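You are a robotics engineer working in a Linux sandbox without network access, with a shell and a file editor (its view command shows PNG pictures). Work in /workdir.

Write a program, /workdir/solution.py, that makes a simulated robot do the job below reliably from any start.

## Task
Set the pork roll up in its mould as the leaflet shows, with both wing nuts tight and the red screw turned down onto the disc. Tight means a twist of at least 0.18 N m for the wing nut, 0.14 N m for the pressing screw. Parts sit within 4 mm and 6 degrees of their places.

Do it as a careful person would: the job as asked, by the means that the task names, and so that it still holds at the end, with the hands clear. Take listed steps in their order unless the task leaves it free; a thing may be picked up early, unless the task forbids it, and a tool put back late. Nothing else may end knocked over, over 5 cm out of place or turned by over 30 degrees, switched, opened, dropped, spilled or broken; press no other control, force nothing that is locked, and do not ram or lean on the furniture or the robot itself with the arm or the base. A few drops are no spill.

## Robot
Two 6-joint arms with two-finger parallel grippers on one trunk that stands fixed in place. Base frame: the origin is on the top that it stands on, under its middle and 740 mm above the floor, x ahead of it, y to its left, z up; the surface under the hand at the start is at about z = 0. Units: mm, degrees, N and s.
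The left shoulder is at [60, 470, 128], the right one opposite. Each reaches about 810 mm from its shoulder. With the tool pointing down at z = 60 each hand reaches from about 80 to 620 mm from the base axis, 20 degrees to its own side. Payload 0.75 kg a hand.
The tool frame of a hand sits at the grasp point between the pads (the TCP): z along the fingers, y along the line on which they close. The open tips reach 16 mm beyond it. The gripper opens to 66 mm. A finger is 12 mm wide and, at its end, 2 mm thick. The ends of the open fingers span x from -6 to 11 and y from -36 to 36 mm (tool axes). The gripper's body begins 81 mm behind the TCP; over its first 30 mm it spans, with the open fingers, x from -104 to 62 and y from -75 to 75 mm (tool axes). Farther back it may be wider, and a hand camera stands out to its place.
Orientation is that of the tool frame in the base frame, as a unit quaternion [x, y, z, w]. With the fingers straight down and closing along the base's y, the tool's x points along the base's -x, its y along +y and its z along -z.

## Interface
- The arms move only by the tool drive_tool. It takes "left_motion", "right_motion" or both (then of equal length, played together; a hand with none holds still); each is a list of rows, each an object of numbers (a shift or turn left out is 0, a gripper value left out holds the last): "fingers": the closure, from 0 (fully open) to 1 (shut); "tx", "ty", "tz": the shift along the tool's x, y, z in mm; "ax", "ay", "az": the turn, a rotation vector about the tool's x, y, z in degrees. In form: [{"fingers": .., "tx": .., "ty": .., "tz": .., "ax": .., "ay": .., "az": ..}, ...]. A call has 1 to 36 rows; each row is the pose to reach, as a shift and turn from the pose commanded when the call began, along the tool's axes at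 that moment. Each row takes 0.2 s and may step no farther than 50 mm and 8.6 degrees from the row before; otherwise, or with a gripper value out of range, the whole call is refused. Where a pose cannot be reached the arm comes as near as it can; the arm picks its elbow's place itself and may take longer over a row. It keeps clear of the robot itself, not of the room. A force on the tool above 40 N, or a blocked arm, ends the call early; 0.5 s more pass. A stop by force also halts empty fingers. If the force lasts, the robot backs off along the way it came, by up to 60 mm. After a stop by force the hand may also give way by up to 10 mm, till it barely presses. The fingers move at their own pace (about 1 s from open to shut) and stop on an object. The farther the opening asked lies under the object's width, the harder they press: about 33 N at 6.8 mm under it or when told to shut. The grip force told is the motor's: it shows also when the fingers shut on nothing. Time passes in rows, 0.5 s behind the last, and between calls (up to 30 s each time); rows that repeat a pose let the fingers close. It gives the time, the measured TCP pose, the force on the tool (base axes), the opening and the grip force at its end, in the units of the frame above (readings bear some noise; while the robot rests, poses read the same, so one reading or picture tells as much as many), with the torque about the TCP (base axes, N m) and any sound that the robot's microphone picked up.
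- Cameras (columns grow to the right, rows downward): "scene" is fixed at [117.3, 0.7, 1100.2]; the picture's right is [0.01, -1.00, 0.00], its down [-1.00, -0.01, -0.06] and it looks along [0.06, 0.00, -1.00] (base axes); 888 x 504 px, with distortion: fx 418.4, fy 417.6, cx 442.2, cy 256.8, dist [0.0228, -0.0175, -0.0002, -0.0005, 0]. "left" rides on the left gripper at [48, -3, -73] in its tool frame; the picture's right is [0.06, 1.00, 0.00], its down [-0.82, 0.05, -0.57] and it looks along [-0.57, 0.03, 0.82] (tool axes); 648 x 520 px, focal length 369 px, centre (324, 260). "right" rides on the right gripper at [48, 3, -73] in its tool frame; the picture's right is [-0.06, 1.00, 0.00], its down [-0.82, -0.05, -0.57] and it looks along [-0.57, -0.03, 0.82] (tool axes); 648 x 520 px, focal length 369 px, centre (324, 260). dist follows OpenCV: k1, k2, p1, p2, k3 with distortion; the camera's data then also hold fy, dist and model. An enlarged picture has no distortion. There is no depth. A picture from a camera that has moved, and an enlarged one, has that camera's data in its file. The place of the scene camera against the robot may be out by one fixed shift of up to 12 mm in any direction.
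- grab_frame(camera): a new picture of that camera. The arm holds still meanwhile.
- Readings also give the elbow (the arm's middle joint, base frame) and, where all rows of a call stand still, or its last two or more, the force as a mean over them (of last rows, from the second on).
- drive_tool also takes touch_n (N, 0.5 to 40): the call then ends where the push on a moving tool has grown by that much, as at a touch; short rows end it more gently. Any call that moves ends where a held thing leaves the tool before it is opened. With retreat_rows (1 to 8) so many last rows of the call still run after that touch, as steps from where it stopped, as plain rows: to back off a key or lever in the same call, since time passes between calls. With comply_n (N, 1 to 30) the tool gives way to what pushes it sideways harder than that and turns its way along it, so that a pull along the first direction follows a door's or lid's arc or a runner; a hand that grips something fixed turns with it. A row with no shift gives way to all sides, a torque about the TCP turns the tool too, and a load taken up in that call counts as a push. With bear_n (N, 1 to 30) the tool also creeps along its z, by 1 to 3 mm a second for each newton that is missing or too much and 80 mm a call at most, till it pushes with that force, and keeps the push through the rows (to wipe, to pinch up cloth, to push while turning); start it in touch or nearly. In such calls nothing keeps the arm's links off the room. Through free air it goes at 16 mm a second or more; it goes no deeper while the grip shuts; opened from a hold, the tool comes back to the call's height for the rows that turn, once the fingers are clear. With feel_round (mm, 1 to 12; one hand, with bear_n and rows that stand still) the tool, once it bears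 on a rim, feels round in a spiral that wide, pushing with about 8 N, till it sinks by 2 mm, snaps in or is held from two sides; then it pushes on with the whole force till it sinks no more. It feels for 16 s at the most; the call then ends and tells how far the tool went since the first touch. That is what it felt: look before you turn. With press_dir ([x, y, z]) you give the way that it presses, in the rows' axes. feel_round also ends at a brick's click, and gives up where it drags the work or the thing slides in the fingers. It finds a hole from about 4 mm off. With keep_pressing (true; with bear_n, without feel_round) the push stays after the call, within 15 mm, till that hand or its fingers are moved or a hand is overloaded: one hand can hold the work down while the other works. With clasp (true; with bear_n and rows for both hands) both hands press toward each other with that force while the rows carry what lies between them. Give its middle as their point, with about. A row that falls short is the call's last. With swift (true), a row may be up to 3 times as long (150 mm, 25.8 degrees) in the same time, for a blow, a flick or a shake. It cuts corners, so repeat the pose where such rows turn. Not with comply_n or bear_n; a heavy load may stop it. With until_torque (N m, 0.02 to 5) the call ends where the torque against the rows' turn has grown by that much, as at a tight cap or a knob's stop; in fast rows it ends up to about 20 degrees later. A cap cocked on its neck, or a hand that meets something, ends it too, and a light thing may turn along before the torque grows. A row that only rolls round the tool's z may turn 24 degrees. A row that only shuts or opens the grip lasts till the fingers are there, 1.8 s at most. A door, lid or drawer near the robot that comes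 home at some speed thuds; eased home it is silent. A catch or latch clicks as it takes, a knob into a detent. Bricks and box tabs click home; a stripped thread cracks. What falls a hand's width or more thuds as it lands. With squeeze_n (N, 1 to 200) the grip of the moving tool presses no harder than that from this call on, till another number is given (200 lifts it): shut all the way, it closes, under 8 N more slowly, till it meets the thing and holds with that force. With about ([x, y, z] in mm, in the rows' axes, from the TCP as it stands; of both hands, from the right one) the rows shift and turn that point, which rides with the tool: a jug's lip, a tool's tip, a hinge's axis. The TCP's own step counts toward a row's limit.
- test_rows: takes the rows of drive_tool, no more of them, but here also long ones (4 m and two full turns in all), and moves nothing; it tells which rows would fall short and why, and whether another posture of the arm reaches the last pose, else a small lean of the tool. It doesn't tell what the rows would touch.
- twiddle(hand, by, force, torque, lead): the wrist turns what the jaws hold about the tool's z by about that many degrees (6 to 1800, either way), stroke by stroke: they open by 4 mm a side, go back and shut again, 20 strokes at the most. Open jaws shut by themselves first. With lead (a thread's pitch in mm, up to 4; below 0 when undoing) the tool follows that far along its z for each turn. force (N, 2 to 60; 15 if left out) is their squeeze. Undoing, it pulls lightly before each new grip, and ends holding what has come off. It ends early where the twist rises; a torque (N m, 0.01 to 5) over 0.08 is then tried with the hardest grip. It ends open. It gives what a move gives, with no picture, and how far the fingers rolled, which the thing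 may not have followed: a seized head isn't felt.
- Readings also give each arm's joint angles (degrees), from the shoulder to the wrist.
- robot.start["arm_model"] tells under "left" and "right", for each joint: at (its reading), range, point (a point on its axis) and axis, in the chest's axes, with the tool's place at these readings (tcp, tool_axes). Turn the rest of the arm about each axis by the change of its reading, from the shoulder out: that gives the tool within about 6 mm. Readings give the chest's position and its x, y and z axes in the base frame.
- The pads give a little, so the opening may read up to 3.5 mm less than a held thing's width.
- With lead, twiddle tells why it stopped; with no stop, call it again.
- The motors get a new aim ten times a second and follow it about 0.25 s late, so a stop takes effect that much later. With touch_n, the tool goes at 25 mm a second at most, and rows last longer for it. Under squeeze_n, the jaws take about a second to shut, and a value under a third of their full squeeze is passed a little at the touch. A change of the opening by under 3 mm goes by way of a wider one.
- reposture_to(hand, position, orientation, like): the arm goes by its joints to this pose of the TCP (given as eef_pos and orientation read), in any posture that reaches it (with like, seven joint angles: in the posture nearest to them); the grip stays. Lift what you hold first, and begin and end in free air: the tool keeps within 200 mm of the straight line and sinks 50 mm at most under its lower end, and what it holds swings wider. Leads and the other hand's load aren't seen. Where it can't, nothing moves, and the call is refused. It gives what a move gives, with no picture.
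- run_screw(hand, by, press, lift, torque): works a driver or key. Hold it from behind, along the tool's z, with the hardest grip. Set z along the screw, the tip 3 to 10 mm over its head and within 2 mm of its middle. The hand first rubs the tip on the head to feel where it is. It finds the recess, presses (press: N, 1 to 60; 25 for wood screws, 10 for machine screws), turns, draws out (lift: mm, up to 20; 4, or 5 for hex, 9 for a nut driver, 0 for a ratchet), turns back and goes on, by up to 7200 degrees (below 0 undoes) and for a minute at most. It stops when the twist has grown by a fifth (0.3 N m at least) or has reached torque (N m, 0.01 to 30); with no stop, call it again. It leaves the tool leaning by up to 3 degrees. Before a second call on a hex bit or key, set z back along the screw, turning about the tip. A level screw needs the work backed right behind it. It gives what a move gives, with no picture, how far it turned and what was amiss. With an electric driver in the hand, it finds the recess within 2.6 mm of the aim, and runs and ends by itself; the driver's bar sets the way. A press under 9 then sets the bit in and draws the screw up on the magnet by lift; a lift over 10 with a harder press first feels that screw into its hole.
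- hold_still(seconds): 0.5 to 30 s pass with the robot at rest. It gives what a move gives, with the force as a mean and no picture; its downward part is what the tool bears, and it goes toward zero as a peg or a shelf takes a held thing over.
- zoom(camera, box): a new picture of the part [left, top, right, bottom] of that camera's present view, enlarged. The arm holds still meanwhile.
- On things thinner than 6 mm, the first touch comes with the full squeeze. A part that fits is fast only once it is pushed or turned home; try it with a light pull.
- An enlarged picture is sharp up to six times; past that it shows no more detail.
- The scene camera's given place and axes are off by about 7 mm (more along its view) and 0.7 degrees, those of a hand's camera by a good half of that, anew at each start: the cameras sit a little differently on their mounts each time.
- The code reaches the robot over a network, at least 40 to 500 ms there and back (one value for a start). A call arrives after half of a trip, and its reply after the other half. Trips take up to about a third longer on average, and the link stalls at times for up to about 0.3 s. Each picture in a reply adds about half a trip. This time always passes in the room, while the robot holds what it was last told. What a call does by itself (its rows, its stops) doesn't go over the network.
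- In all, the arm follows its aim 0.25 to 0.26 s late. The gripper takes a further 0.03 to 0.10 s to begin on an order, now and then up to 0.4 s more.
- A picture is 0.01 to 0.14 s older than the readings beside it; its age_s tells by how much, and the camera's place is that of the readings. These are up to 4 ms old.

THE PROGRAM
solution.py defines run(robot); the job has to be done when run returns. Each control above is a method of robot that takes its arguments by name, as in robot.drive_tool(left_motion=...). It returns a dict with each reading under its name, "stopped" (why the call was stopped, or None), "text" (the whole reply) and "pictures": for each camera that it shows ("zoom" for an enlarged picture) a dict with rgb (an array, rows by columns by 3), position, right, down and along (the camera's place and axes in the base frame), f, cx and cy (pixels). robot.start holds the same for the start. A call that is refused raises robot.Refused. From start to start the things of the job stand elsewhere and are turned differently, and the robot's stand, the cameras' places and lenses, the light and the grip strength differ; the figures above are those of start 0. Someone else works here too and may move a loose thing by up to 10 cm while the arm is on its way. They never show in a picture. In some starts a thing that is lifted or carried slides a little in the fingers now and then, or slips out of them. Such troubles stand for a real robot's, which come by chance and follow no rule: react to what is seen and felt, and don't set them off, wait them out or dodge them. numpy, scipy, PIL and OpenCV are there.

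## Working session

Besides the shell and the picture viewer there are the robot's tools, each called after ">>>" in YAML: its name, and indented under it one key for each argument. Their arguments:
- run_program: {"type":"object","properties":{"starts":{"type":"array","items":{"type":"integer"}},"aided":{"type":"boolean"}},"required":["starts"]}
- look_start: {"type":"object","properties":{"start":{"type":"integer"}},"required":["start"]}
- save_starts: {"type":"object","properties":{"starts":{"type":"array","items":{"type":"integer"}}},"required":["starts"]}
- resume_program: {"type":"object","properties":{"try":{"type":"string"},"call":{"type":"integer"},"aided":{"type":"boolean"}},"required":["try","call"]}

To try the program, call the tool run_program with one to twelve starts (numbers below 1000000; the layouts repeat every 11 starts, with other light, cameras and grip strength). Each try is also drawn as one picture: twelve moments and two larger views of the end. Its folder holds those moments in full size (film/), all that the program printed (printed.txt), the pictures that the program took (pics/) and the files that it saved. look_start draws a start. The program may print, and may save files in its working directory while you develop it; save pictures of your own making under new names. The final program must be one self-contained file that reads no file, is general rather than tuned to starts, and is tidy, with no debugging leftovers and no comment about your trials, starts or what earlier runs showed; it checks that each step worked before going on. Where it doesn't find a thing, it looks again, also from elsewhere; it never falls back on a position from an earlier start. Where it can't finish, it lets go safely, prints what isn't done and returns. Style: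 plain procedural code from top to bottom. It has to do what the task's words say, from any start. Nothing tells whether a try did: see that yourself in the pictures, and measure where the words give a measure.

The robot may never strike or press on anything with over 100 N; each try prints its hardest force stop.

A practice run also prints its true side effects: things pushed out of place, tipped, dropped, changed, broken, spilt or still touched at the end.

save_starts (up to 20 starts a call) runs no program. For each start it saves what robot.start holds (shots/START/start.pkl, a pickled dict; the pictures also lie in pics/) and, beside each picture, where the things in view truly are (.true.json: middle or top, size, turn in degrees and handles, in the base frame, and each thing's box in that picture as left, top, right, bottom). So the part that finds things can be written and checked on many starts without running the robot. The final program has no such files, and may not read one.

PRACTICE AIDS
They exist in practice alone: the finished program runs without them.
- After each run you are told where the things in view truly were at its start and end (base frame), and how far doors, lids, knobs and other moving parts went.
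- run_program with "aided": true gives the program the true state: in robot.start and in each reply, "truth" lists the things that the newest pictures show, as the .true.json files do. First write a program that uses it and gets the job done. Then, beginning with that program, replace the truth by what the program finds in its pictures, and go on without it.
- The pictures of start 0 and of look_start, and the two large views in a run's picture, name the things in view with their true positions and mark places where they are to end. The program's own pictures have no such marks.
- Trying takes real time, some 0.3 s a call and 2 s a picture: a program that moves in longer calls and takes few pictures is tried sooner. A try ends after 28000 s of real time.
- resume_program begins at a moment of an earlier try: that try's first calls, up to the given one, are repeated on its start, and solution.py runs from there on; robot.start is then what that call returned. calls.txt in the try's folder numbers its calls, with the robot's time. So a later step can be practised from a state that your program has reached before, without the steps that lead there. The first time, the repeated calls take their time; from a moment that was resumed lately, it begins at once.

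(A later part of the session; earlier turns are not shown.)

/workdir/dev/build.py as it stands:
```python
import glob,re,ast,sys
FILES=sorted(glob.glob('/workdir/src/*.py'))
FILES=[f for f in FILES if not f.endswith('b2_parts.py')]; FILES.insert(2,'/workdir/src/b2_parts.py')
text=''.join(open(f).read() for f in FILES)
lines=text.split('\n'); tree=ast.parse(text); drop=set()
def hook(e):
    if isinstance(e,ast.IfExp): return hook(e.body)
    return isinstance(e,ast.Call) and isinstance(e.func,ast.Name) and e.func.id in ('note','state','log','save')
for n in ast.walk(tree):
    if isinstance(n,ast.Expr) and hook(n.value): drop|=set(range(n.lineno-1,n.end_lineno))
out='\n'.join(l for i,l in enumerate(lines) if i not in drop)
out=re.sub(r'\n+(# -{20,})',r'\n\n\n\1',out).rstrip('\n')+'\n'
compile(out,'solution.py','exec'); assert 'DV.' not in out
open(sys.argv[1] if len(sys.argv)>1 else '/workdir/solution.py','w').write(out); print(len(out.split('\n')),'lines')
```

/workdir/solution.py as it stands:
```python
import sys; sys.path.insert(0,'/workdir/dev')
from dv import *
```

```bash
cd /workdir; cp -r src old/src_044; python3 dev/build.py; sed -n 1,480p solution.py
```

```text
1709 lines
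"""Sets a pork roll up in its mould: tube, roll, disc, crossbar, wing nuts, pressing screw.

Units are mm and degrees. Poses are 4x4 matrices in the frame of the table; a part's own
frame has its origin in the middle of its foot, z up and x along its length.
"""
from functools import cache
from itertools import islice
from types import SimpleNamespace

import cv2
import numpy as np
from numpy.linalg import inv, norm
from scipy.optimize import least_squares
from scipy.sparse.csgraph import dijkstra
from scipy.spatial import ConvexHull
from scipy.spatial.transform import Rotation

HANDS = ("left", "right")
OTHER = {"left": "right", "right": "left"}
SIDE = {"left": 1, "right": -1}


# ---------------------------------------------------------------- poses

def frame(position=(0, 0, 0), axes=np.eye(3)):
    pose = np.eye(4)
    pose[:3, :3], pose[:3, 3] = axes, position
    return pose


def shift(x=0, y=0, z=0):
    return frame((x, y, z))


def spin(axis, degrees):
    c, s = np.cos(np.radians(degrees)), np.sin(np.radians(degrees))
    i, j = {"x": (1, 2), "y": (2, 0), "z": (0, 1)}[axis]
    pose = np.eye(4)
    pose[i, i], pose[i, j], pose[j, i], pose[j, j] = c, -s, s, c
    return pose


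def from_six(six):
    """The pose for a shift and a rotation vector."""
    return frame(six[:3], cv2.Rodrigues(np.radians(np.array(six[3:6], float)))[0])


def to_six(pose):
    return np.r_[pose[:3, 3], Rotation.from_matrix(pose[:3, :3]).as_rotvec(degrees=True)]


def carried(pose, points):
    return np.asarray(points, float) @ pose[:3, :3].T + pose[:3, 3]


def heading(vector):
    return np.degrees(np.arctan2(vector[1], vector[0]))


def wrapped(degrees, period=360):
    return (degrees + period / 2) % period - period / 2


def tilt(pose):
    """The angle between a pose's z and the vertical."""
    return np.degrees(np.arccos(np.clip(pose[2, 2], -1, 1)))


def upright(pose, height):
    """A pose stood upright with its foot at a height."""
    return shift(*pose[:2, 3], height) @ spin("z", heading(pose[:, 0]))


def downward(position, yaw=0, lean=0):
    """A tool pose with the fingers down and the camera looking toward yaw."""
    return shift(*position) @ spin("z", yaw) @ spin("y", 180 + lean)


# ---------------------------------------------------------------- shapes

def solid(corners, tint=None, outline=True):
    """A convex body. Its tint weighs red, green and blue so that it stands out from its ground."""
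    hull = ConvexHull(corners)
    return SimpleNamespace(corners=hull.points[hull.vertices], tint=tint, outline=outline,
                           low=hull.min_bound, high=hull.max_bound, planes=np.unique(hull.equations.round(5), axis=0))


def turned(profile, x=0, sides=40):
    """The corners of a round body from its (radius, height) pairs."""
    angles = np.arange(sides) * 2 * np.pi / sides
    return [(x + r * np.cos(a), r * np.sin(a), z) for r, z in profile for a in angles]


def box(half_x, half_y, low, high):
    return [(x, y, z) for x in (-half_x, half_x) for y in (-half_y, half_y) for z in (low, high)]


def rounded_box(half, radius):
    angles = np.radians([0, 30, 60, 90])
    ball = np.array([(np.cos(a) * np.cos(b), np.sin(a) * np.cos(b), np.sin(b)) for a in angles for b in angles])
    corner = np.array(half) - radius + radius * ball
    return np.vstack([corner * signs for signs in box(1, 1, -1, 1)])


def circle(radius, z, x=0, count=36):
    """Points on a sharp edge, each with the edge's direction."""
    a = (np.arange(count) + 0.5) * 2 * np.pi / count
    return np.c_[x + radius * np.cos(a), radius * np.sin(a), 0 * a + z, -np.sin(a), np.cos(a), 0 * a]


def line(start, end, count):
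    start, way = np.array(start, float), np.subtract(end, start)
    return np.c_[start + np.outer((np.arange(count) + 0.5) / count, way), np.tile(way / norm(way), (count, 1))]


def rectangle(half_x, half_y, z, spacing=4):
    corners = [(half_x, -half_y, z), (half_x, half_y, z), (-half_x, half_y, z), (-half_x, -half_y, z)]
    return np.vstack([line(corners[i - 1], corners[i], int(2 * (half_x, half_y)[i % 2] / spacing)) for i in range(4)])


def shape(solids, edges=(), tinted=()):
    """A thing's bodies and sharp edges. Tinted edges run anticlockwise round a face that is not blue."""
    rows = [np.c_[e, np.tile(tint, (len(e), 1))] for group, tint in ((edges, (0, 0, 0)), (tinted, NOT_BLUE)) for e in group]
    return SimpleNamespace(solids=solids, edges=np.vstack([np.zeros((0, 9)), *rows]))


BRASS, GLINTING_BRASS, RED, GREEN, NOT_BLUE = (0.6, 0.2, -1), (0.9, 0.1, -0.8), (1, -1, 0), (0, 0.6, -1), (1.4, 0, -1.4)
POST_X, PLATE_TOP, SHOULDER, STUD_TOP = 56, 14, 147, 166
TUBE_LENGTH, ROLL_LENGTH, DISC_HEIGHT, BAR_HEIGHT, SCREW_FOOT = 110, 100, 26.7, 10, 8
ROUND = ("tube", "roll", "disc")


def wing(side):
    rim = [(7, 2.6), (18.2, 9.1), (19, 10.3), (19.3, 22), (18.2, 23.3), (13.2, 24.1), (12.1, 23.4), (7, 11.6)]
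    return [(side * x, y, z) for x, z in rim for y in (-1.8, 1.8)]


SHAPES = {
    "base": shape(
        [solid(box(85, 55, 3, 12.7), outline=False), solid(turned([(36, 12), (36, 20)]), outline=False)]
        + [solid(turned([(7.4, 14), (7.4, 146.6)], x)) for x in (-POST_X, POST_X)]
        + [solid(turned([(3.9, 147), (3.9, 165), (3, 166)], x), outline=False) for x in (-POST_X, POST_X)],
        [circle(32.2, 21.5), circle(36, 21.5)]
        + [circle(r, z, x, 20) for x in (-POST_X, POST_X) for r, z in ((7.4, 146.65), (3, STUD_TOP))],
        [rectangle(85, 55, 12.7)]),
    "tube": shape([solid(turned([(29.5, 0), (29.5, TUBE_LENGTH)]))], [circle(28.25, TUBE_LENGTH, 0, 60), circle(29.5, TUBE_LENGTH, 0, 60)]),
    "roll": shape([solid(turned([(21, 0), (25, 4), (25, 96), (21, ROLL_LENGTH)]), GREEN)], [circle(21, ROLL_LENGTH)]),
    "disc": shape([solid(turned([(25.7, 0), (25.7, 4.5)]), outline=False), solid(turned([(9, 4.5), (9, 25.7), (8.1, DISC_HEIGHT)]))],
                  [circle(8.1, DISC_HEIGHT, 0, 20)], [circle(25.7, 4.5, 0, 120)]),
    "crossbar": shape([solid(box(72, 14, 0, BAR_HEIGHT), outline=False)],
                      [rectangle(71.95, 13.85, BAR_HEIGHT, 3), circle(6.75, BAR_HEIGHT, 0, 24),
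                       circle(5, BAR_HEIGHT, -POST_X, 20), circle(5, BAR_HEIGHT, POST_X, 20)]),
    "nut": shape([solid(turned([(8.5, 0), (9, 0.5), (9, 11.9), (8.5, 12.4)]), BRASS), solid(wing(1), BRASS), solid(wing(-1), BRASS)],
                 [circle(4.4, 12.4, 0, 20)]),
    "screw": shape([solid(turned([(6, 0), (6, 57)]), outline=False), solid(rounded_box((28.85, 7.25, 8.75), 4.5) + (0, 0, 63.3), RED)]),
    "block": shape([solid(turned([(50, 0), (50, 36)], sides=12))]),
}
FALLEN_SHAPES = {
    "tube": shape(SHAPES["tube"].solids, [circle(29.5, z, 0, 40) for z in (0, TUBE_LENGTH)]),
    "roll": shape(SHAPES["roll"].solids),
    "disc": shape([solid(turned([(25.7, 0), (25.7, 4.5)])), SHAPES["disc"].solids[1]], [circle(25.7, z, 0, 60) for z in (0, 4.5)]),
    "nut": shape([solid(body.corners, GLINTING_BRASS) for body in SHAPES["nut"].solids]),
    "screw": shape([solid(turned([(4.5, 0), (5.6, 1.2), (5.6, 57)])), SHAPES["screw"].solids[1]])}
TUBE_WALL = [solid(carried(spin("z", angle) @ shift(28.4), box(0.6, 7.7, 0, TUBE_LENGTH))) for angle in range(0, 360, 30)]


def finger_edges(opening):
    """The fingers' edges that a hand's own camera sees, in the tool frame."""
    edges = []
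    for side in (1, -1):
        far, near, root, back, flank = [(x, side * (opening / 2 + y), z) for x, y, z in (
            (-1.55, 0.08, 16.3), (8.37, 0.08, 16.3), (-22.1, 5.85, -40), (8.37, 1.97, 16.3), (13.65, 13.6, -10))]
        edges += [line(far, root, 40), line(far, near, 8)[1:-1], line(back, flank, 25)[1:]]
    return shape([], edges)


def finger_screens(opening, tool):
    """The bodies of the fingers, each with its place, as they block the view."""
    blade = [(x, y, 16.5) for x in (-1.6, 8.4) for y in (0, 2.1)] + [(x, y, -30) for x in (-18.5, 17.8) for y in (4.8, 23)]
    heel = [(x, y, z) for x, z in ((-19, -30), (18, -30), (30, -43), (32, -70), (-30, -70)) for y in (6, 27)]
    return [(solid(np.multiply(corners, (1, side, 1))), tool @ shift(y=side * opening / 2))
            for side in (1, -1) for corners in (blade, heel)]


# ---------------------------------------------------------------- fitting shapes to pictures

def pixels(view, points):
    """Where points of the table frame lie in a view."""
    p = carried(inv(view.pose), points)
    return view.centre + view.f * p[:, :2] / np.maximum(p[:, 2:], 1)


def in_picture(view, spots, margin):
    return np.all((spots > margin) & (spots < np.array(view.image.shape[1::-1]) - margin), axis=1)


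def blocked(points, eye, body, grow):
    """Which points a convex body, grown by so much, hides from the eye."""
    height = points @ body.planes[:, :3].T + body.planes[:, 3] - grow
    slope = (eye - points) @ body.planes[:, :3].T
    cross = -height / np.where(abs(slope) < 1e-9, 1e-9, slope)
    enter = np.where(slope < 0, cross, 0).max(axis=1, initial=0)
    leave = np.where(slope >= 0, cross, 1).min(axis=1, initial=1)
    return enter < leave


def outline(view, pose, body, spacing):
    """Points on a convex body's silhouette, anticlockwise, as rows of point, direction and tint."""
    spots = pixels(view, carried(pose, body.corners))
    order = cv2.convexHull(spots.astype(np.float32), clockwise=True, returnPoints=False).ravel()
    order = np.r_[order, order[0]]
    corners, run = body.corners[order], np.r_[0, np.cumsum(norm(np.diff(spots[order], axis=0), axis=1))]
    at = np.arange(1, run[-1], max(spacing, run[-1] / 300))
    i = np.searchsorted(run, at) - 1
    way = corners[i + 1] - corners[i]
    points = corners[i] + way * ((at - run[i]) / (run[i + 1] - run[i]))[:, None]
    return np.c_[points, way / norm(way, axis=1)[:, None], np.tile(body.tint or (0, 0, 0), (len(at), 1))]


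def visible_edges(view, form, pose, screens):
    """The shape's edge points that the view can show, as rows of point, direction and tint."""
    eye = (inv(pose) @ view.pose)[:3, 3]
    groups = [(form.edges, None)] + [(outline(view, pose, b, 6), b) for b in form.solids if b.outline]
    rows = []
    for edge, owner in groups:
        points, seen = edge[:, :3], np.ones(len(edge), bool)
        for body in form.solids:
            if body is not owner:
                alike = owner and owner.tint and owner.tint == body.tint
                seen &= ~blocked(points + 2 * (points - eye) if alike else points, eye, body, -0.2)
        rows.append(edge[seen])
    rows = np.vstack(rows)
    rows = rows[in_picture(view, pixels(view, carried(pose, rows[:, :3])), 3)]
    for body, place in [*screens, *view.screens]:
        rows = rows[~blocked(carried(inv(place) @ pose, rows[:, :3]), (inv(place) @ view.pose)[:3, 3], body, 0.5)]
    return rows


def edge_pixels(view, pose, rows):
    """The pixels of edge points and the edges' outward normals there."""
    spots = pixels(view, carried(pose, rows[:, :3]))
    along = pixels(view, carried(pose, rows[:, :3] + 0.1 * rows[:, 3:6])) - spots
    return spots, along[:, ::-1] * (-1, 1) / (norm(along, axis=1)[:, None] + 1e-9)


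def contrast(view, spots, normals, tints, offsets):
    """How sharply the picture changes at these offsets along each normal."""
    grid = spots[:, None] + offsets[:, None] * normals[:, None] - 0.5
    along = normals[:, None, ::-1] * (1, -1)
    colours = sum(cv2.remap(view.image, (grid + k * along).astype(np.float32), None, cv2.INTER_LINEAR,
                            borderMode=cv2.BORDER_REPLICATE) for k in (-1, 0, 1)) / 3
    change = colours[:, :-2] - colours[:, 2:]
    return np.where(tints.any(axis=1)[:, None], 2 * np.einsum("ijk,ik->ij", change, tints), norm(change, axis=2))


def nearest_edges(view, spots, normals, tints, reach):
    """For each pixel, the offset of the likeliest edge along its normal, and whether there is one."""
    offsets = np.arange(-reach - 1.5, reach + 1.6, 0.5)
    strength, offsets = contrast(view, spots, normals, tints, offsets), offsets[2:-2]
    left, middle, right = strength[:, :-2], strength[:, 1:-1], strength[:, 2:]
    peak = (middle >= left) & (middle > right) & (middle > 5)
    score = np.sqrt(middle * peak) * np.exp(-0.5 * (offsets / reach) ** 2)
    best = np.arange(len(spots)), score.argmax(axis=1)
    fine = 0.25 * (left[best] - right[best]) / np.minimum(left[best] - 2 * middle[best] + right[best], -1e-6)
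    return offsets[best[1]] + np.clip(fine, -0.5, 0.5), peak[best]


def best_shift(view, form, pose, screens, reach):
    """The shift in the picture, within reach pixels, that lays the shape's edges on the picture's."""
    rows = visible_edges(view, form, pose, screens)
    if len(rows) < 10:
        return np.zeros(2)
    spots, normals = edge_pixels(view, pose, rows)
    stride = max(1, reach / 20)
    smooth = cv2.GaussianBlur(view.image, (0, 0), stride)
    slope_x, slope_y = (cv2.Sobel(smooth, cv2.CV_32F, *d) * stride / 8 for d in ((1, 0), (0, 1)))
    shifts = np.stack(np.meshgrid(*[np.arange(-reach, reach + 0.1, stride)] * 2), axis=-1).reshape(-1, 2)
    grid = (spots + shifts[:, None] - 0.5).astype(np.float32)
    change = -(cv2.remap(slope_x, grid, None, cv2.INTER_NEAREST) * normals[:, :1]
               + cv2.remap(slope_y, grid, None, cv2.INTER_NEAREST) * normals[:, 1:])
    strength = np.where(rows[:, 6:].any(axis=1), 2 * (change * rows[:, 6:]).sum(axis=2), norm(change, axis=2))
    return shifts[np.clip(strength, 0, 20).sum(axis=1).argmax()]


def fit(views, form, pose, doubt, screens=(), reaches=(10, 7, 5, 3, 2), pivot=np.eye(4)):
    """Moves a shape till its edges lie on those in the views.

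    doubt tells how far the given pose may be out, as shifts and turns about the pivot in the shape's
    frame. The result holds the pose, the share of edge points that were found, and its information.
    """
    six, prior = np.zeros(6), np.diag(1 / np.square(doubt, dtype=float))
    moved = lambda change: pose @ pivot @ from_six(change) @ inv(pivot)
    information, share, count = prior, 0, 0
    for reach in reaches:
        targets, count = [], 0
        for view in views:
            rows = visible_edges(view, form, moved(six), screens)
            if len(rows):
                spots, normals = edge_pixels(view, moved(six), rows)
                offsets, found = nearest_edges(view, spots, normals, rows[:, 6:], reach)
                targets.append((view, rows[found, :3], (spots + offsets[:, None] * normals)[found], normals[found]))
                count += len(rows)
        if count < 10:
            return SimpleNamespace(pose=pose, share=0, count=count, information=prior)

        def misses(change):
            place = moved(change)
            return np.concatenate([((pixels(v, carried(place, p)) - q) * n).sum(axis=1) for v, p, q, n in targets])

        for scale in (1, 0.5, 0.3, 0.3):
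            miss = misses(six)
            slopes = np.array([(misses(six + 0.01 * e) - miss) / 0.01 for e in np.eye(6)]).T
            weights = 1 / (1 + (miss / (scale * reach)) ** 2) ** 2 / max(1, reach / 2) ** 2
            information = slopes.T @ (slopes * weights[:, None]) + prior
            six = six - np.linalg.solve(information, slopes.T @ (weights * miss) + prior @ six)
        share = np.sum(abs(misses(six)) < 1.2) / count
    return SimpleNamespace(pose=moved(six), share=share, count=count, information=information)


# ---------------------------------------------------------------- the arms' geometry

UPPER_ARM, FOREARM, WRIST, TIP = np.array([60, 0, 300]), 300, 200, 16.3
JOINT_LOW, JOINT_HIGH = np.array([-172, -100, 28, -172, 12, -171]), np.array([172, 66, 172, 172, 122, 171])


def shoulder(hand):
    return np.array([60, 470 * SIDE[hand], 128])


def links(hand, joints):
    """The poses of elbow, wrist and tool for six joint angles."""
    turn = -SIDE[hand]
    elbow = shift(*shoulder(hand)) @ spin("z", turn * joints[0]) @ spin("y", joints[1]) @ shift(*UPPER_ARM)
    wrist = elbow @ spin("y", joints[2]) @ shift(z=FOREARM) @ spin("z", turn * joints[3])
    return elbow, wrist, wrist @ spin("y", joints[4]) @ spin("z", turn * joints[5]) @ shift(z=WRIST)


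def joints_for(hand, tool):
    """The joint angles for a tool pose, with the elbow up. Beyond reach the arm is stretched."""
    turn, upper = -SIDE[hand], norm(UPPER_ARM)
    wrist = tool[:3, 3] - WRIST * tool[:3, 2] - shoulder(hand)
    span, crook = norm(wrist), np.degrees(np.arctan2(UPPER_ARM[0], UPPER_ARM[2]))
    corner = lambda a, b, c: np.degrees(np.arccos(np.clip((a * a + b * b - c * c) / (2 * a * b), -1, 1)))
    lift = np.degrees(np.arccos(wrist[2] / span)) - corner(upper, span, FOREARM) - crook
    bend = 180 - corner(upper, FOREARM, span) + crook
    rest = inv(spin("z", heading(wrist)) @ spin("y", lift + bend)) @ tool
    return np.array([turn * heading(wrist), lift, bend, turn * heading(rest[:3, 2]), tilt(rest),
                     turn * heading(rest[2, :3] * (-1, 1, 1))])


def joints_to_read(job, hand, tool):
    """The joint readings at which the tool truly has this pose."""
    error = job.error[hand]
    return joints_for(hand, inv(from_six(error[6:12])) @ tool) - error[:6]


def correction(hand, joints, error):
    """What turns a pose that the motors tell into the true one, for joint offsets and a misplaced stand."""
    return from_six(error[6:12]) @ links(hand, joints + error[:6])[2] @ inv(links(hand, joints)[2])


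def in_reach(joints, grace=0):
    return bool(np.all((joints > JOINT_LOW - grace) & (joints < JOINT_HIGH + grace)))


def read_joints(job, hand):
    return np.delete(job.reading[hand + "_joint angles"], 2)


def read_tool(job, hand):
    return frame(job.reading[hand + "_eef_pos"], Rotation.from_quat(job.reading[hand + "_orientation"]).as_matrix())


def tool_pose(job, hand):
    return correction(hand, read_joints(job, hand), job.error[hand]) @ read_tool(job, hand)


def opening(job, hand):
    return job.reading[hand + "_opening"]


# ---------------------------------------------------------------- clearance

BODY_BALLS = np.array([(x, y, -94, 14) for x in (-12, 12) for y in np.linspace(-63, 63, 7)]
                      + [(50, 0, -76, 15), (-80, -9, -119, 31), (-80, 9, -119, 31), (-42, 0, -122, 18)]
                      + [(0, 0, z, 42) for z in (-135, -170, -205)])
FIXTURES = [(solid(turned([(r, 0), (r, top)], sides=12)), shift(x, y)) for x, y, r, top in (
    (0, 0, 58, 45), (0, 0, 32, 700), (60, 470, 100, 20), (60, 470, 58, 150), (60, -470, 100, 20), (60, -470, 58, 150))]
# The hands keep off the leaflet, the walls and the zone that the robot guards round each shoulder.
BOUNDS = [(solid([(x, y, z) for x, z in ((550, 0), (630, 300), (900, 300), (900, 0)) for y in (-400, 400)]), np.eye(4)),
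          *[(solid(box(900, 100, 0, 900)), shift(y=y)) for y in (-725, 725)],
          *[(solid(turned([(102, 0), (102, 130), (72, 175)], sides=16)), shift(*shoulder(hand)[:2])) for hand in HANDS]]


def arm_balls(job, hand, joints, gap, loaded=True):
    """Balls (x, y, z, radius) that fill the gripper, the forearm and what the hand holds."""
    error = job.error[hand]
    elbow, wrist, tool = (from_six(error[6:12]) @ link for link in links(hand, joints + error[:6]))
    fingers = [(3.4 - 0.08 * d + k * (3.5 + 0.12 * d), side * (gap / 2 + 1 + 0.27 * d), TIP - d, 1.5 + 0.17 * d)
               for d in (3, 10, 20, 33, 50, 68) for k in (-1, 0, 1) for side in (1, -1)]
    balls = np.vstack([fingers, BODY_BALLS])
    balls[:, :3] = carried(tool, balls[:, :3])
    forearm = np.c_[np.linspace(wrist[:3, 3], elbow[:3, 3], 7), np.full(7, 36)]
    if not (loaded and job.held[hand]):
        return np.vstack([balls, forearm])
    load = filling(job.held[hand].kind)
    return np.vstack([balls, forearm, np.c_[carried(tool @ job.held[hand].in_hand, load[:, :3]), load[:, 3]]])


def filling(kind):
    """Balls that roughly fill a part, in its own frame."""
    ring = lambda radius, heights, ball: [(*p, ball) for p in turned([(radius - ball, z) for z in heights], sides=12)]
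    return np.array({"tube": ring(29.5, np.linspace(5, 105, 8), 6), "roll": ring(25, np.linspace(6, 94, 7), 6),
                     "disc": ring(26, [3], 3), "nut": [(-13, 0, 16, 8), (13, 0, 16, 8), (0, 0, 8, 9)],
                     "crossbar": [(x, y, 5, 6) for x in np.linspace(-67, 67, 13) for y in (-9, 9)],
                     "screw": [(0, 0, z, 6) for z in range(6, 60, 10)] + [(x, 0, 64, 8) for x in (-22, -11, 11, 22)]}[kind])


def bodies(job, without=()):
    """The bodies of all things whose places are known, each with its place."""
    return [(body, thing.pose) for thing in job.things if thing.pose is not None and not any(thing is t for t in without)
            for body in (TUBE_WALL if thing.kind == "tube" else SHAPES[thing.kind].solids)]


def clearance(job, hand, postures, gap, without=(), alone=False):
    """The least room that the arm has in these postures. Alone, its load and the other arm are left out, and its fingers may reach the table."""
    balls = np.vstack([arm_balls(job, hand, joints, gap, not alone) for joints in postures])
    room = min(40, (balls[:, 2] - balls[:, 3])[balls[:, 3] > 13.5].min())
    if not alone:
        other = arm_balls(job, OTHER[hand], read_joints(job, OTHER[hand]), 66)
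        room = min(room, (balls[:, 2] - balls[:, 3]).min(),
                   (norm(balls[:, None, :3] - other[:, :3], axis=2) - balls[:, 3:] - other[:, 3]).min() - 15)
    for body, place in FIXTURES + BOUNDS + bodies(job, [*without, job.held[hand]]):
        near = (balls[:, :3] - place[:3, 3]) @ place[:3, :3]
        close = np.maximum(body.low - near, near - body.high).max(axis=1) - balls[:, 3] < room
        if close.any():
            room = min(room, ((near[close] @ body.planes[:, :3].T + body.planes[:, 3]).max(axis=1) - balls[close, 3]).min())
    return room


# ---------------------------------------------------------------- moving

class Trouble(Exception):
    """A step did not work."""


def call(job, control, **arguments):
    try:
        reply = getattr(job.robot, control)(**arguments)
    except job.robot.Refused as refusal:
        raise Trouble(f"the robot refused a call: {refusal}") from refusal
    if "left_eef_pos" in reply:
        job.reading = reply
    return reply


def drive(job, hand, aims, fingers=None, **options):
    """Sends poses, as the motors tell them, as rows. Gives the reason if the call stopped early."""
    rows = [dict(zip(("tx", "ty", "tz", "ax", "ay", "az"), to_six(inv(job.aim[hand]) @ aim).round(3).tolist())) for aim in aims]
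    for row, gap in zip(rows, fingers or ()):
        row["fingers"] = float(np.clip(1 - gap / 66, 0, 1))
    reply = call(job, "drive_tool", **{hand + "_motion": rows}, **options)
    fell_short = "out of reach" in reply["text"] or norm((read_tool(job, hand) - aims[-1])[:3, 3]) > 45
    stopped = reply["stopped"] or ("the arm fell short" if fell_short else None)
    job.aim[hand] = read_tool(job, hand) if stopped else aims[-1]
    return stopped


def set_fingers(job, hand, gap):
    drive(job, hand, [job.aim[hand]] * 2, [gap] * 2)


def between(hand, postures, stride, turn=7):
    """Postures along a way through the given ones, so close that each step is a row."""
    steps = [postures[0]]
    for start, end in zip(postures, postures[1:]):
        probes = [links(hand, q)[2] for q in np.linspace(start, end, 9)]
        moves = np.array([to_six(inv(a) @ b) for a, b in zip(probes, probes[1:])])
        count = 8 * max(norm(moves[:, :3], axis=1).max() / stride, norm(moves[:, 3:], axis=1).max() / turn)
        steps += list(np.linspace(start, end, int(count) + 2)[1:])
```

```bash
cd /workdir; sed -n 481,900p solution.py
```

```text
    return steps


def follow(job, hand, postures):
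    aims = [links(hand, joints)[2] for joints in postures]
    for first in range(0, len(aims), 35):
        rows = aims[first:first + 35]
        stopped = drive(job, hand, rows + rows[-1:])
        if stopped:
            return stopped
    return None


def straight(job, hand, start, end, stride):
    """The postures along a straight line between two tool poses."""
    way = to_six(inv(start) @ end)
    count = int(max(norm(way[:3]) / stride, norm(way[3:]) / 6)) + 1
    return [joints_to_read(job, hand, start @ from_six(way * k / count)) for k in range(1, count + 1)]


def aimed_pose(job, hand):
    return correction(hand, read_joints(job, hand), job.error[hand]) @ job.aim[hand]


SCATTER = np.array([(8, 0, 0, 0, 0, 0), (0, 14, 0, 0, -14, 0), (0, 0, 24, 0, -24, 0), (0, 0, 0, 0, 6, 0), (0, 0, 0, 0, 0, 35)])


def shortest_way(lengths, is_free):
    """The stations on the shortest way from the first to the second whose legs are all free, or None."""
    for _ in range(1500):
        before, way = dijkstra(lengths, indices=1, return_predecessors=True)[1], [0]
        while way[-1] > 1 or len(way) == 1:
            way.append(before[way[-1]])
        if way[-1] < 0:
            return None
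        barred = next((leg for leg in zip(way, way[1:]) if not is_free(*sorted(leg))), None)
        if barred is None:
            return way
        lengths[barred], lengths[barred[::-1]] = 0, 0
    return None


def plan_way(job, hand, goal):
    """The postures along a short way to a pose that keeps clear of everything: rather high, but with a load rather low."""
    start, gap, dice = aimed_pose(job, hand), opening(job, hand), job.dice
    first, last = joints_for(hand, job.aim[hand]), joints_to_read(job, hand, goal)
    point = lambda joints: links(hand, joints + job.error[hand][:6])[2][:3, 3]
    ends = [(point(joints), clearance(job, hand, [joints], gap)) for joints in (first, last)]
    for margin, count in ((18, 60), (18, 250), (12, 400), (6, 400)):
        def is_clear(joints):
            needed = min(margin, *(room + norm(point(joints) - end) * margin / 90 - 3 for end, room in ends))
            return clearance(job, hand, [joints], gap) > needed

        @cache
        def is_free(i, j):
            return all(is_clear(joints) for joints in dice.permutation(between(hand, [stations[i], stations[j]], 15)[1:-1]))

        stations = [joints_to_read(job, hand, shift(z=rise) @ end) for end in (start, goal) for rise in (30, 60, 100, 140, 180)]
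        stations += list(np.linspace(first, joints_to_read(job, hand, shift(z=start[2, 3] - goal[2, 3]) @ goal), 8)[1:])
        stations += list(first + dice.uniform(-0.1, 1.1, (count, 1)).clip(0, 1) * (last - first) + dice.normal(size=(count, 5)) @ SCATTER)
        stations = [first, last] + [q for q in stations if in_reach(q) and (abs(point(q)) < (470, 520, 330)).all() and is_clear(q)]
        points = np.array([(*point(q), 2 * q[5]) for q in stations])
        dislike = (points[:, 2] - points[:, 2].min()) / 150 if job.held[hand] else 3 * np.maximum(0, 1 - points[:, 2] / 220)
        lengths = norm(points[:, None] - points, axis=2)
        way = shortest_way(lengths * (1 + dislike[:, None] + dislike) + 10, is_free)
        if way:
            return between(hand, [stations[i] for i in way], 25 if job.held[hand] else 40)
    raise Trouble(f"the {hand} hand has no clear way")


def travel(job, hand, goal):
    if not in_reach(joints_to_read(job, hand, goal), 5):
        raise Trouble(f"the {hand} hand does not reach that far")
    way = plan_way(job, hand, goal)
    stopped = follow(job, hand, way[1:])
    if stopped:
        raise Trouble(f"the {hand} hand was stopped on its way: {stopped}")
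    sense = np.tanh((way[-1] - way[max(-3, -len(way))]) / 0.5)
    job.sag[hand] = joints_for(hand, job.aim[hand]) - joints_for(hand, read_tool(job, hand)) - 0.7 * sense * play(way[-1])


def play(joints):
    """How far each joint trails its command, by friction."""
    return np.array([0.08, 0.5 + joints[1] / 140, 0.33, 0.2, 0.24, 0.08])


def lead_along(job, hand, postures, touching=False):
    """Moves through postures, leading each joint by its play. Gives the reason if it stopped early.

    In free air it also learns by how much each joint sags under its command.
    """
    now = joints_for(hand, read_tool(job, hand))
    way = np.array(postures) + now - joints_to_read(job, hand, tool_pose(job, hand))
    lead, width = joints_for(hand, job.aim[hand]) - now, play(now)
    sag = job.sag[hand] if touching else np.clip(job.sag[hand], lead - width, lead + width)
    senses = np.tanh((np.diff([now, *way], axis=0) * len(way) / 0.08) ** 3)
    for row, sense in zip(way, senses):
        lead = (1 - abs(sense)) * np.clip(lead, sag - width, sag + width) + abs(sense) * sag + sense * width
        row += lead
    stopped = follow(job, hand, between(hand, [joints_for(hand, job.aim[hand]), *way], 45, 8.3)[1:])
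    if not (touching or stopped):
        lead = joints_for(hand, job.aim[hand]) - joints_for(hand, read_tool(job, hand))
        job.sag[hand] = np.where(abs(senses[-1]) > 0.9, lead - senses[-1] * width, sag)
    return stopped


def glide(job, hand, goal, stride=4, touching=False):
    """Moves the tool straight and slowly to a pose."""
    stopped = lead_along(job, hand, straight(job, hand, tool_pose(job, hand), goal, stride), touching)
    if stopped:
        raise Trouble(f"the {hand} hand was stopped: {stopped}")


def settle(job, hand, goal, within=0.7, point=(0, 0, TIP), tries=8):
    """Nudges the tool till a point of it rests at its goal. Gives what is left sideways."""
    for attempt in range(tries + 1):
        tool = tool_pose(job, hand)
        off, turn = carried(goal, point) - carried(tool, point), norm(to_six(inv(tool) @ goal)[3:])
        if attempt == tries or (norm(off[:2]) < within * (1 + attempt / 8) and abs(off[2]) < 1.5 and turn < 1):
            return norm(off[:2])
        glide(job, hand, shift(z=-off[2] * (abs(off[2]) < 1.2)) @ goal, 2.5)


# ---------------------------------------------------------------- looking

def told_pose(picture):
    axes = Rotation.from_matrix(np.c_[picture["right"], picture["down"], picture["along"]]).as_matrix()
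    return frame(picture["position"], axes)


def make_view(job, camera, picture):
    """A picture with its camera's true pose. A hand's camera is placed by the same readings as its tool."""
    view = SimpleNamespace(camera=camera, pose=job.scene_error @ told_pose(picture), f=picture["f"], screens=[],
                           centre=np.array([picture["cx"], picture["cy"]]),
                           image=cv2.GaussianBlur(picture["rgb"].astype(np.float32), (0, 0), 0.8))
    if camera in HANDS:
        view.joints, view.told = read_joints(job, camera), read_tool(job, camera) @ job.mount[camera]
        place_view(job, view, opening(job, camera))
    return view


def place_view(job, view, gap):
    error = job.error[view.camera]
    told = correction(view.camera, view.joints, error) @ view.told
    view.tool, view.pose = told @ inv(job.mount[view.camera]), told @ from_six(error[12:])
    view.screens = finger_screens(gap, view.tool)


def look(job, camera, points=None, margin=25, most=3):
    """A new view from a camera, enlarged up to so many times round the points if any are given."""
    if points is None:
        return make_view(job, camera, call(job, "grab_frame", camera=camera)["pictures"][camera])
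    whole = make_view(job, camera, job.robot.start["pictures"][camera])
    size = np.array(whole.image.shape[1::-1])
    spots = np.clip(pixels(whole, points), 0, size)
    half = size / 2 * np.clip(((np.ptp(spots, axis=0) + 2 * margin) / size).max(), 1 / most, 0.99)
    middle = np.clip((spots.min(axis=0) + spots.max(axis=0)) / 2, half, size - half)
    window = [int(round(v)) for v in (*(middle - half), *(middle + half))]
    return make_view(job, camera, call(job, "zoom", camera=camera, box=window)["pictures"]["zoom"])


def corners_of(thing, pose=None):
    return carried(thing.pose if pose is None else pose, np.vstack([b.corners for b in SHAPES[thing.kind].solids]))


def slid_onto_edges(view, form, pose, point, screens, reach):
    """The pose slid on its level till the shape's edges best meet the picture's; a point of it shifts by at most reach pixels."""
    spot, eye = carried(pose, point), view.pose[:3, 3]
    pixel = pixels(view, [spot])[0] + best_shift(view, form, pose, screens, reach)
    ray = view.pose[:3, :3] @ np.r_[(pixel - view.centre) / view.f, 1]
    return shift(*(eye + ray * (spot[2] - eye[2]) / ray[2] - spot)) @ pose


def turned_like(kind, pose, like):
    """The pose of a symmetric thing, turned about its axis to lie as much as it can like another."""
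    angle = heading((inv(pose) @ like)[:3, 0])
    return pose @ spin("z", angle if kind in ROUND else 180 * round(angle / 180))


def share_of(result):
    return result.share


# ---------------------------------------------------------------- calibrating the arms on the mould's base

ERROR_DOUBT = np.array([1.5, 1, 1, 4, 2, 4] + [15, 15, 8] + [0.7] * 3 + [6] * 3 + [0.5] * 3)
SIGHTING_FLOOR = np.diag(np.square([0.25] * 3 + [0.05] * 3))
SIGHTING_POSES = ((130, 0, 250, 0, 0), (120, -55, 245, 0, 0), (250, -40, 230, -12, 10), (320, 0, 235, -20, 0),
                  (240, 35, 230, -10, -10), (120, 55, 245, 0, 0), (95, 105, 235, 0, 0), (70, 0, 235, 18, 0),
                  (95, -105, 235, 0, 0), (170, -20, 215, -25, -12), (190, 20, 280, 5, 12))


def solve_errors(job, hand):
    """Fits the joints' offsets, the stand's place and the camera's mount to all sightings so far."""
    def misses(error):
        mount, parts = from_six(error[12:]), [error / ERROR_DOUBT]
        for s in job.sightings[hand]:
            camera = correction(hand, s.joints, error) @ s.told @ mount
            parts.append(s.weight @ to_six(inv(job.base.pose) @ camera @ s.base))
        parts += [to_six(inv(seen) @ job.mount[hand] @ mount) / 0.4 for seen in job.mounts_seen[hand]]
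        return np.concatenate(parts)

    job.error[hand] = least_squares(misses, job.error[hand], loss="soft_l1", f_scale=2, x_scale=ERROR_DOUBT).x


def sight_base(job, view, reach):
    """Measures where the base lies in a hand's view, and keeps that for the calibration."""
    hand, form = view.camera, SHAPES["base"]
    place_view(job, view, 66)
    by = best_shift(view, form, job.base.pose, [], reach)
    pose = view.pose @ from_six([0, 0, 0, *np.degrees(by[::-1] * (-1, 1) / view.f), 0]) @ inv(view.pose) @ job.base.pose
    result = fit([view], form, pose, [reach / 2] * 3 + [reach / 8] * 3, bodies(job, [job.base]) if reach < 10 else [],
                 [r for r in (14, 10, 8, 6, 4, 3, 2) if r <= reach])
    if result.share > 0.6 and result.count > 120:
        weight = np.linalg.cholesky(inv(inv(result.information) + SIGHTING_FLOOR)).T
        job.sightings[hand].append(SimpleNamespace(joints=view.joints, told=view.told, weight=weight, base=inv(view.pose) @ result.pose))


def sight_fingers(job, view):
    """Measures how the camera sits on its gripper, from the open fingers in its view."""
    bare = SimpleNamespace(**{**vars(view), "screens": []})
    form = finger_edges(66)
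    tries = [slid_onto_edges(bare, form, view.tool @ shift(z=depth), (3, 0, TIP), [], 40) for depth in (-8, -4, 0, 4, 8)]
    result = max((fit([bare], form, pose, [8] * 3 + [0.5] * 3) for pose in tries), key=share_of)
    if result.share > 0.8:
        job.mounts_seen[view.camera].append(inv(result.pose) @ view.pose)


def sighting_poses(job, hand):
    """The tool poses round the base from which a hand can look at it."""
    for distance, bearing, height, lean, roll in SIGHTING_POSES:
        centre = job.base.pose[:3, 3]
        toward = heading(shoulder(hand) - centre) + bearing
        position = carried(shift(*centre) @ spin("z", toward), (distance, 0, height))
        goal = downward(position, toward + 180, lean) @ spin("x", roll)
        joints = joints_to_read(job, hand, goal)
        if in_reach(joints) and clearance(job, hand, [joints], 66) > 22:
            yield goal


def calibrate(job, hand):
    """Looks at the base from all round, so that the hand's true pose follows from its readings."""
    job.sightings[hand], job.mounts_seen[hand], job.error[hand], views = [], [], np.zeros(18), []
    for goal in sighting_poses(job, hand):
        travel(job, hand, goal)
        known = len(job.sightings[hand])
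        views.append(look(job, hand, corners_of(job.base) if known > 1 and job.mounts_seen[hand] else None))
        if known < 2 or not job.mounts_seen[hand]:
            sight_fingers(job, views[-1])
        sight_base(job, views[-1], (100, 50, 25)[min(known, 2)])
        solve_errors(job, hand)
    for _ in range(2):
        job.sightings[hand] = []
        for view in views:
            sight_base(job, view, 6)
        solve_errors(job, hand)
    if len(job.sightings[hand]) < 4 or not job.mounts_seen[hand]:
        raise Trouble(f"the {hand} camera does not make out the base or its fingers")


def anchor_to_robot(job, hand):
    """Shifts the table's frame, which came from the scene camera, so that a calibrated arm stands at its place in it."""
    back = shift(*-job.error[hand][6:8])
    job.scene_error = back @ job.scene_error
    job.error[hand][6:8] = 0
    for thing in job.things:
        thing.pose = None if thing.pose is None else back @ thing.pose


def park(job, hand):
    goal = downward((370, 470 * SIDE[hand], 255))
    if norm(tool_pose(job, hand)[:3, 3] - goal[:3, 3]) > 50:
        travel(job, hand, goal)


# ---------------------------------------------------------------- finding things on the table

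TABLE_LOW, TABLE_HIGH = np.array([-20, -600]), np.array([560, 600])
FOOTPRINTS = {  # material, the height of the outline, its half sizes, whether it is round
    "base": ("metal", 13, 85, 55, False), "crossbar": ("metal", 10, 72, 14, False), "disc": ("metal", 4.5, 26, 26, True),
    "tube": ("rim", 110, 29, 29, True), "roll": ("green", 97, 25, 25, True), "nut": ("brass", 14, 19, 5, False),
    "screw": ("red", 66 + SCREW_FOOT, 29, 8, False)}


def way_to_lie(footprint, middle, rests, slants):
    """How a part lies once it has fallen over: its footprint, the point of its axis that lies over the middle of that,
    the angles (tip, roll) at which it comes to rest, and the slants at which it may be let go to stand again."""
    return SimpleNamespace(footprint=footprint, middle=np.array([0, 0, middle]), rests=rests, slants=slants)


LYING = {"tube": way_to_lie(("metal", 35, 55, 27, False), 55, [(90, 0)], (0, 180)),
         "roll": way_to_lie(("green", 25, 50, 25, False), 50, [(90, 0)], (0, 180)),
         "disc": way_to_lie(("metal", 20, 11, 11, True), 2.25, [(128, 0)], (35, 50)),
         "nut": way_to_lie(("brass", 9, 9, 9, True), 16, [(90, -20), (90, 0), (90, 20), (121, 0)], (0, 12, 24)),
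         "screw": way_to_lie(("red", 8, 8, 29, False), 63.3, [(88.5, 0), (115, 0), (180, 0)], (88.5, -88.5))}


def has_fallen(pose):
    return tilt(pose) > 45


def is_upside_down(pose):
    return tilt(pose) > 160


def footing(kind, pose):
    """The level frame in which a part is gripped. A fallen part's lies on the table under its middle, with x toward its top."""
    if not has_fallen(pose):
        return pose
    toward = heading(pose[:, 0]) - 90 if is_upside_down(pose) else heading(pose[:, 2])
    return shift(*carried(pose, LYING[kind].middle)[:2]) @ spin("z", toward)


def rested(kind, pose):
    """The pose raised or lowered till the part rests on the table."""
    return shift(z=-min(carried(pose, body.corners)[:, 2].min() for body in SHAPES[kind].solids)) @ pose


def ramp(values, low, high):
    return np.clip((values - low) / (high - low), 0, 1)


def likeness(view, material):
    """How much each pixel of a view looks like the material, judged against the blue of the table."""
    logs = np.log(view.image + 6)
    blue = logs[..., 2] - logs[..., 0]
    logs -= np.median(logs[blue >= np.percentile(blue, 65)], axis=0)
    warm, red, bright = logs[..., 0] - logs[..., 2], logs[..., 0] - logs[..., 1], logs[..., 1]
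    return {"metal": ramp(warm, 0.12, 0.3) * ramp(warm, 1, 0.75) * ramp(bright, -0.6, -0.2) * ramp(red, -0.05, 0.1),
            "brass": ramp(warm, 0.55, 0.85) * ramp(warm - 1.9 * red, 0.05, 0.25) * ramp(red, 0, 0.12),
            "green": ramp(warm, 0.25, 0.5) * ramp(red, 0.15, 0), "red": ramp(red, 0.75, 1), "rim": logs[..., 0]}[material]


def level_map(view, material, height, low, high, screens):
    """The likeness to a material on a level, a millimetre a pixel. What is hidden counts as doubtful."""
    grid = np.mgrid[low[0]:high[0], low[1]:high[1]].transpose(1, 2, 0)
    spots = pixels(view, np.c_[grid.reshape(-1, 2), np.full(grid.size // 2, height)]).reshape(grid.shape).astype(np.float32) - 0.5
    free = np.ones(view.image.shape[:2], np.uint8)
    for body, place in [*screens, *view.screens]:
        if carried(inv(view.pose) @ place, body.corners)[:, 2].min() > 1:
            hull = cv2.convexHull(pixels(view, carried(place, body.corners)).astype(np.int32))
            cv2.polylines(cv2.fillConvexPoly(free, hull, 0), [hull], True, 0, 7)
    values = cv2.remap(likeness(view, material).astype(np.float32), spots, None, cv2.INTER_LINEAR, borderMode=cv2.BORDER_REPLICATE)
    if material == "rim":
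        values = ramp(cv2.morphologyEx(values, cv2.MORPH_TOPHAT, np.ones((5, 5))), 0.03, 0.2)
    return np.where(cv2.remap(free, spots, None, cv2.INTER_NEAREST), values, 0.3).astype(np.float32)


def template(footprint, yaw):
    """Weights that favour a footprint and count against a band round it."""
    material, _, half_x, half_y, is_round = footprint
    reach = int(np.hypot(half_x, half_y)) + 10
    u, v = np.mgrid[-reach:reach + 1, -reach:reach + 1]
    x, y = np.tensordot(spin("z", -yaw)[:2, :2], [u, v], 1)
    out = np.hypot(x, y) - half_x if is_round else np.maximum(abs(x) - half_x, abs(y) - half_y)
    if material == "rim":
        out = 2 * abs(out) - 2.4
    if footprint is FOOTPRINTS["nut"]:
        out = np.minimum(out + 2, np.hypot(x, y) - 9)
    inside, band = (out <= 0) & (out > -25), (out > 1.5) & (out < 10)
    return (inside / inside.sum() - band / band.sum()).astype(np.float32)


def candidates(view, footprint, low, high, screens):
    """The likeliest places of a footprint within a patch of the table, as (score, pose on the table)."""
    material, height, _, _, is_round = footprint
    values, yaws = level_map(view, material, height, low, high, screens), [0] if is_round else np.arange(-90, 90, 7.5)
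    scores = np.array([cv2.filter2D(values, -1, template(footprint, yaw), borderType=cv2.BORDER_REPLICATE) for yaw in yaws])
    best, found = scores.max(axis=0), []
    for _ in range(3):
        i, j = np.unravel_index(best.argmax(), best.shape)
        if best[i, j] > 0.33:
            found.append((best[i, j], shift(low[0] + i, low[1] + j) @ spin("z", yaws[scores[:, i, j].argmax()])))
        best[max(0, i - 25):i + 26, max(0, j - 25):j + 26] = 0
    return found


def fit_on_table(view, kind, pose, screens, reaches=(9, 6, 4, 3, 2)):
    """Fits a thing that stands or lies on the table to a view."""
    lax, is_round = 1 if view.camera in HANDS else 3, kind in ROUND
    if not has_fallen(pose):
        return fit([view], SHAPES[kind], pose, [6, 6, 0.3 * lax, 0.05, 0.05, 0.01 if is_round else 8], screens, reaches)
    pivot = inv(pose) @ shift(z=carried(pose, LYING[kind].middle)[2]) @ footing(kind, pose)
    return fit([view], FALLEN_SHAPES[kind], pose, [6, 6, 0.3 * lax, 0.01 if is_round else 5, 2, 10], screens, reaches, pivot)


def fit_fallen(view, kind, place, screens):
    """Fits a fallen part to a view, trying all the ways in which it may lie about a place."""
    lying, tries = LYING[kind], []
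    reach = 18 * view.f / norm((view.pose - place)[:3, 3])
    for yaw in TWO_WAYS if kind in ("tube", "roll", "screw") else range(0, 360, 20):
        for tip, roll in lying.rests:
            pose = rested(kind, place @ spin("z", yaw) @ spin("y", tip) @ spin("z", 90 + roll) @ shift(*-lying.middle))
            pose = slid_onto_edges(view, FALLEN_SHAPES[kind], pose, lying.middle, screens, reach)
            tries.append(fit_on_table(view, kind, pose, screens, (6, 3, 2)))
    return max((fit_on_table(view, kind, t.pose, screens) for t in sorted(tries, key=share_of)[-3:]), key=share_of)


def spot(job, view, thing, low=TABLE_LOW, high=TABLE_HIGH, astray=False):
    """The matches for a thing within a patch of the table that a view shows, the best first. Astray, it may have fallen over."""
    kind, low, high = thing.kind, np.maximum(low, TABLE_LOW).astype(int), np.minimum(high, TABLE_HIGH).astype(int)
    unsure = [t for t in ([thing, job.block] if astray else job.things) if not t.fitted]
    screens, matches = FIXTURES + bodies(job, unsure), []
    for score, place in candidates(view, FOOTPRINTS[kind], low, high, screens):
        matches.append(fit_on_table(view, kind, shift(z=SCREW_FOOT * (kind == "screw")) @ place, screens))
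        matches[-1].merit = matches[-1].share + score
    for score, place in candidates(view, LYING[kind].footprint, low, high, screens) if astray and kind in LYING else ():
        matches.append(fit_fallen(view, kind, place, screens))
        matches[-1].merit = matches[-1].share + max(score, 0.55)
    twins = [t.pose[:2, 3] for t in job.things if t.kind == kind and t is not thing and t.pose is not None]
    matches = [m for m in matches if m.share > 0.45 and m.merit > 1.15 and all(norm(twin - m.pose[:2, 3]) > 15 for twin in twins)]
    return sorted(matches, key=merit_of, reverse=True)


def merit_of(match):
    return match.merit


def set_place(job, thing, pose):
    """Notes where a thing is on the table. A screw that stands does so in its block."""
```

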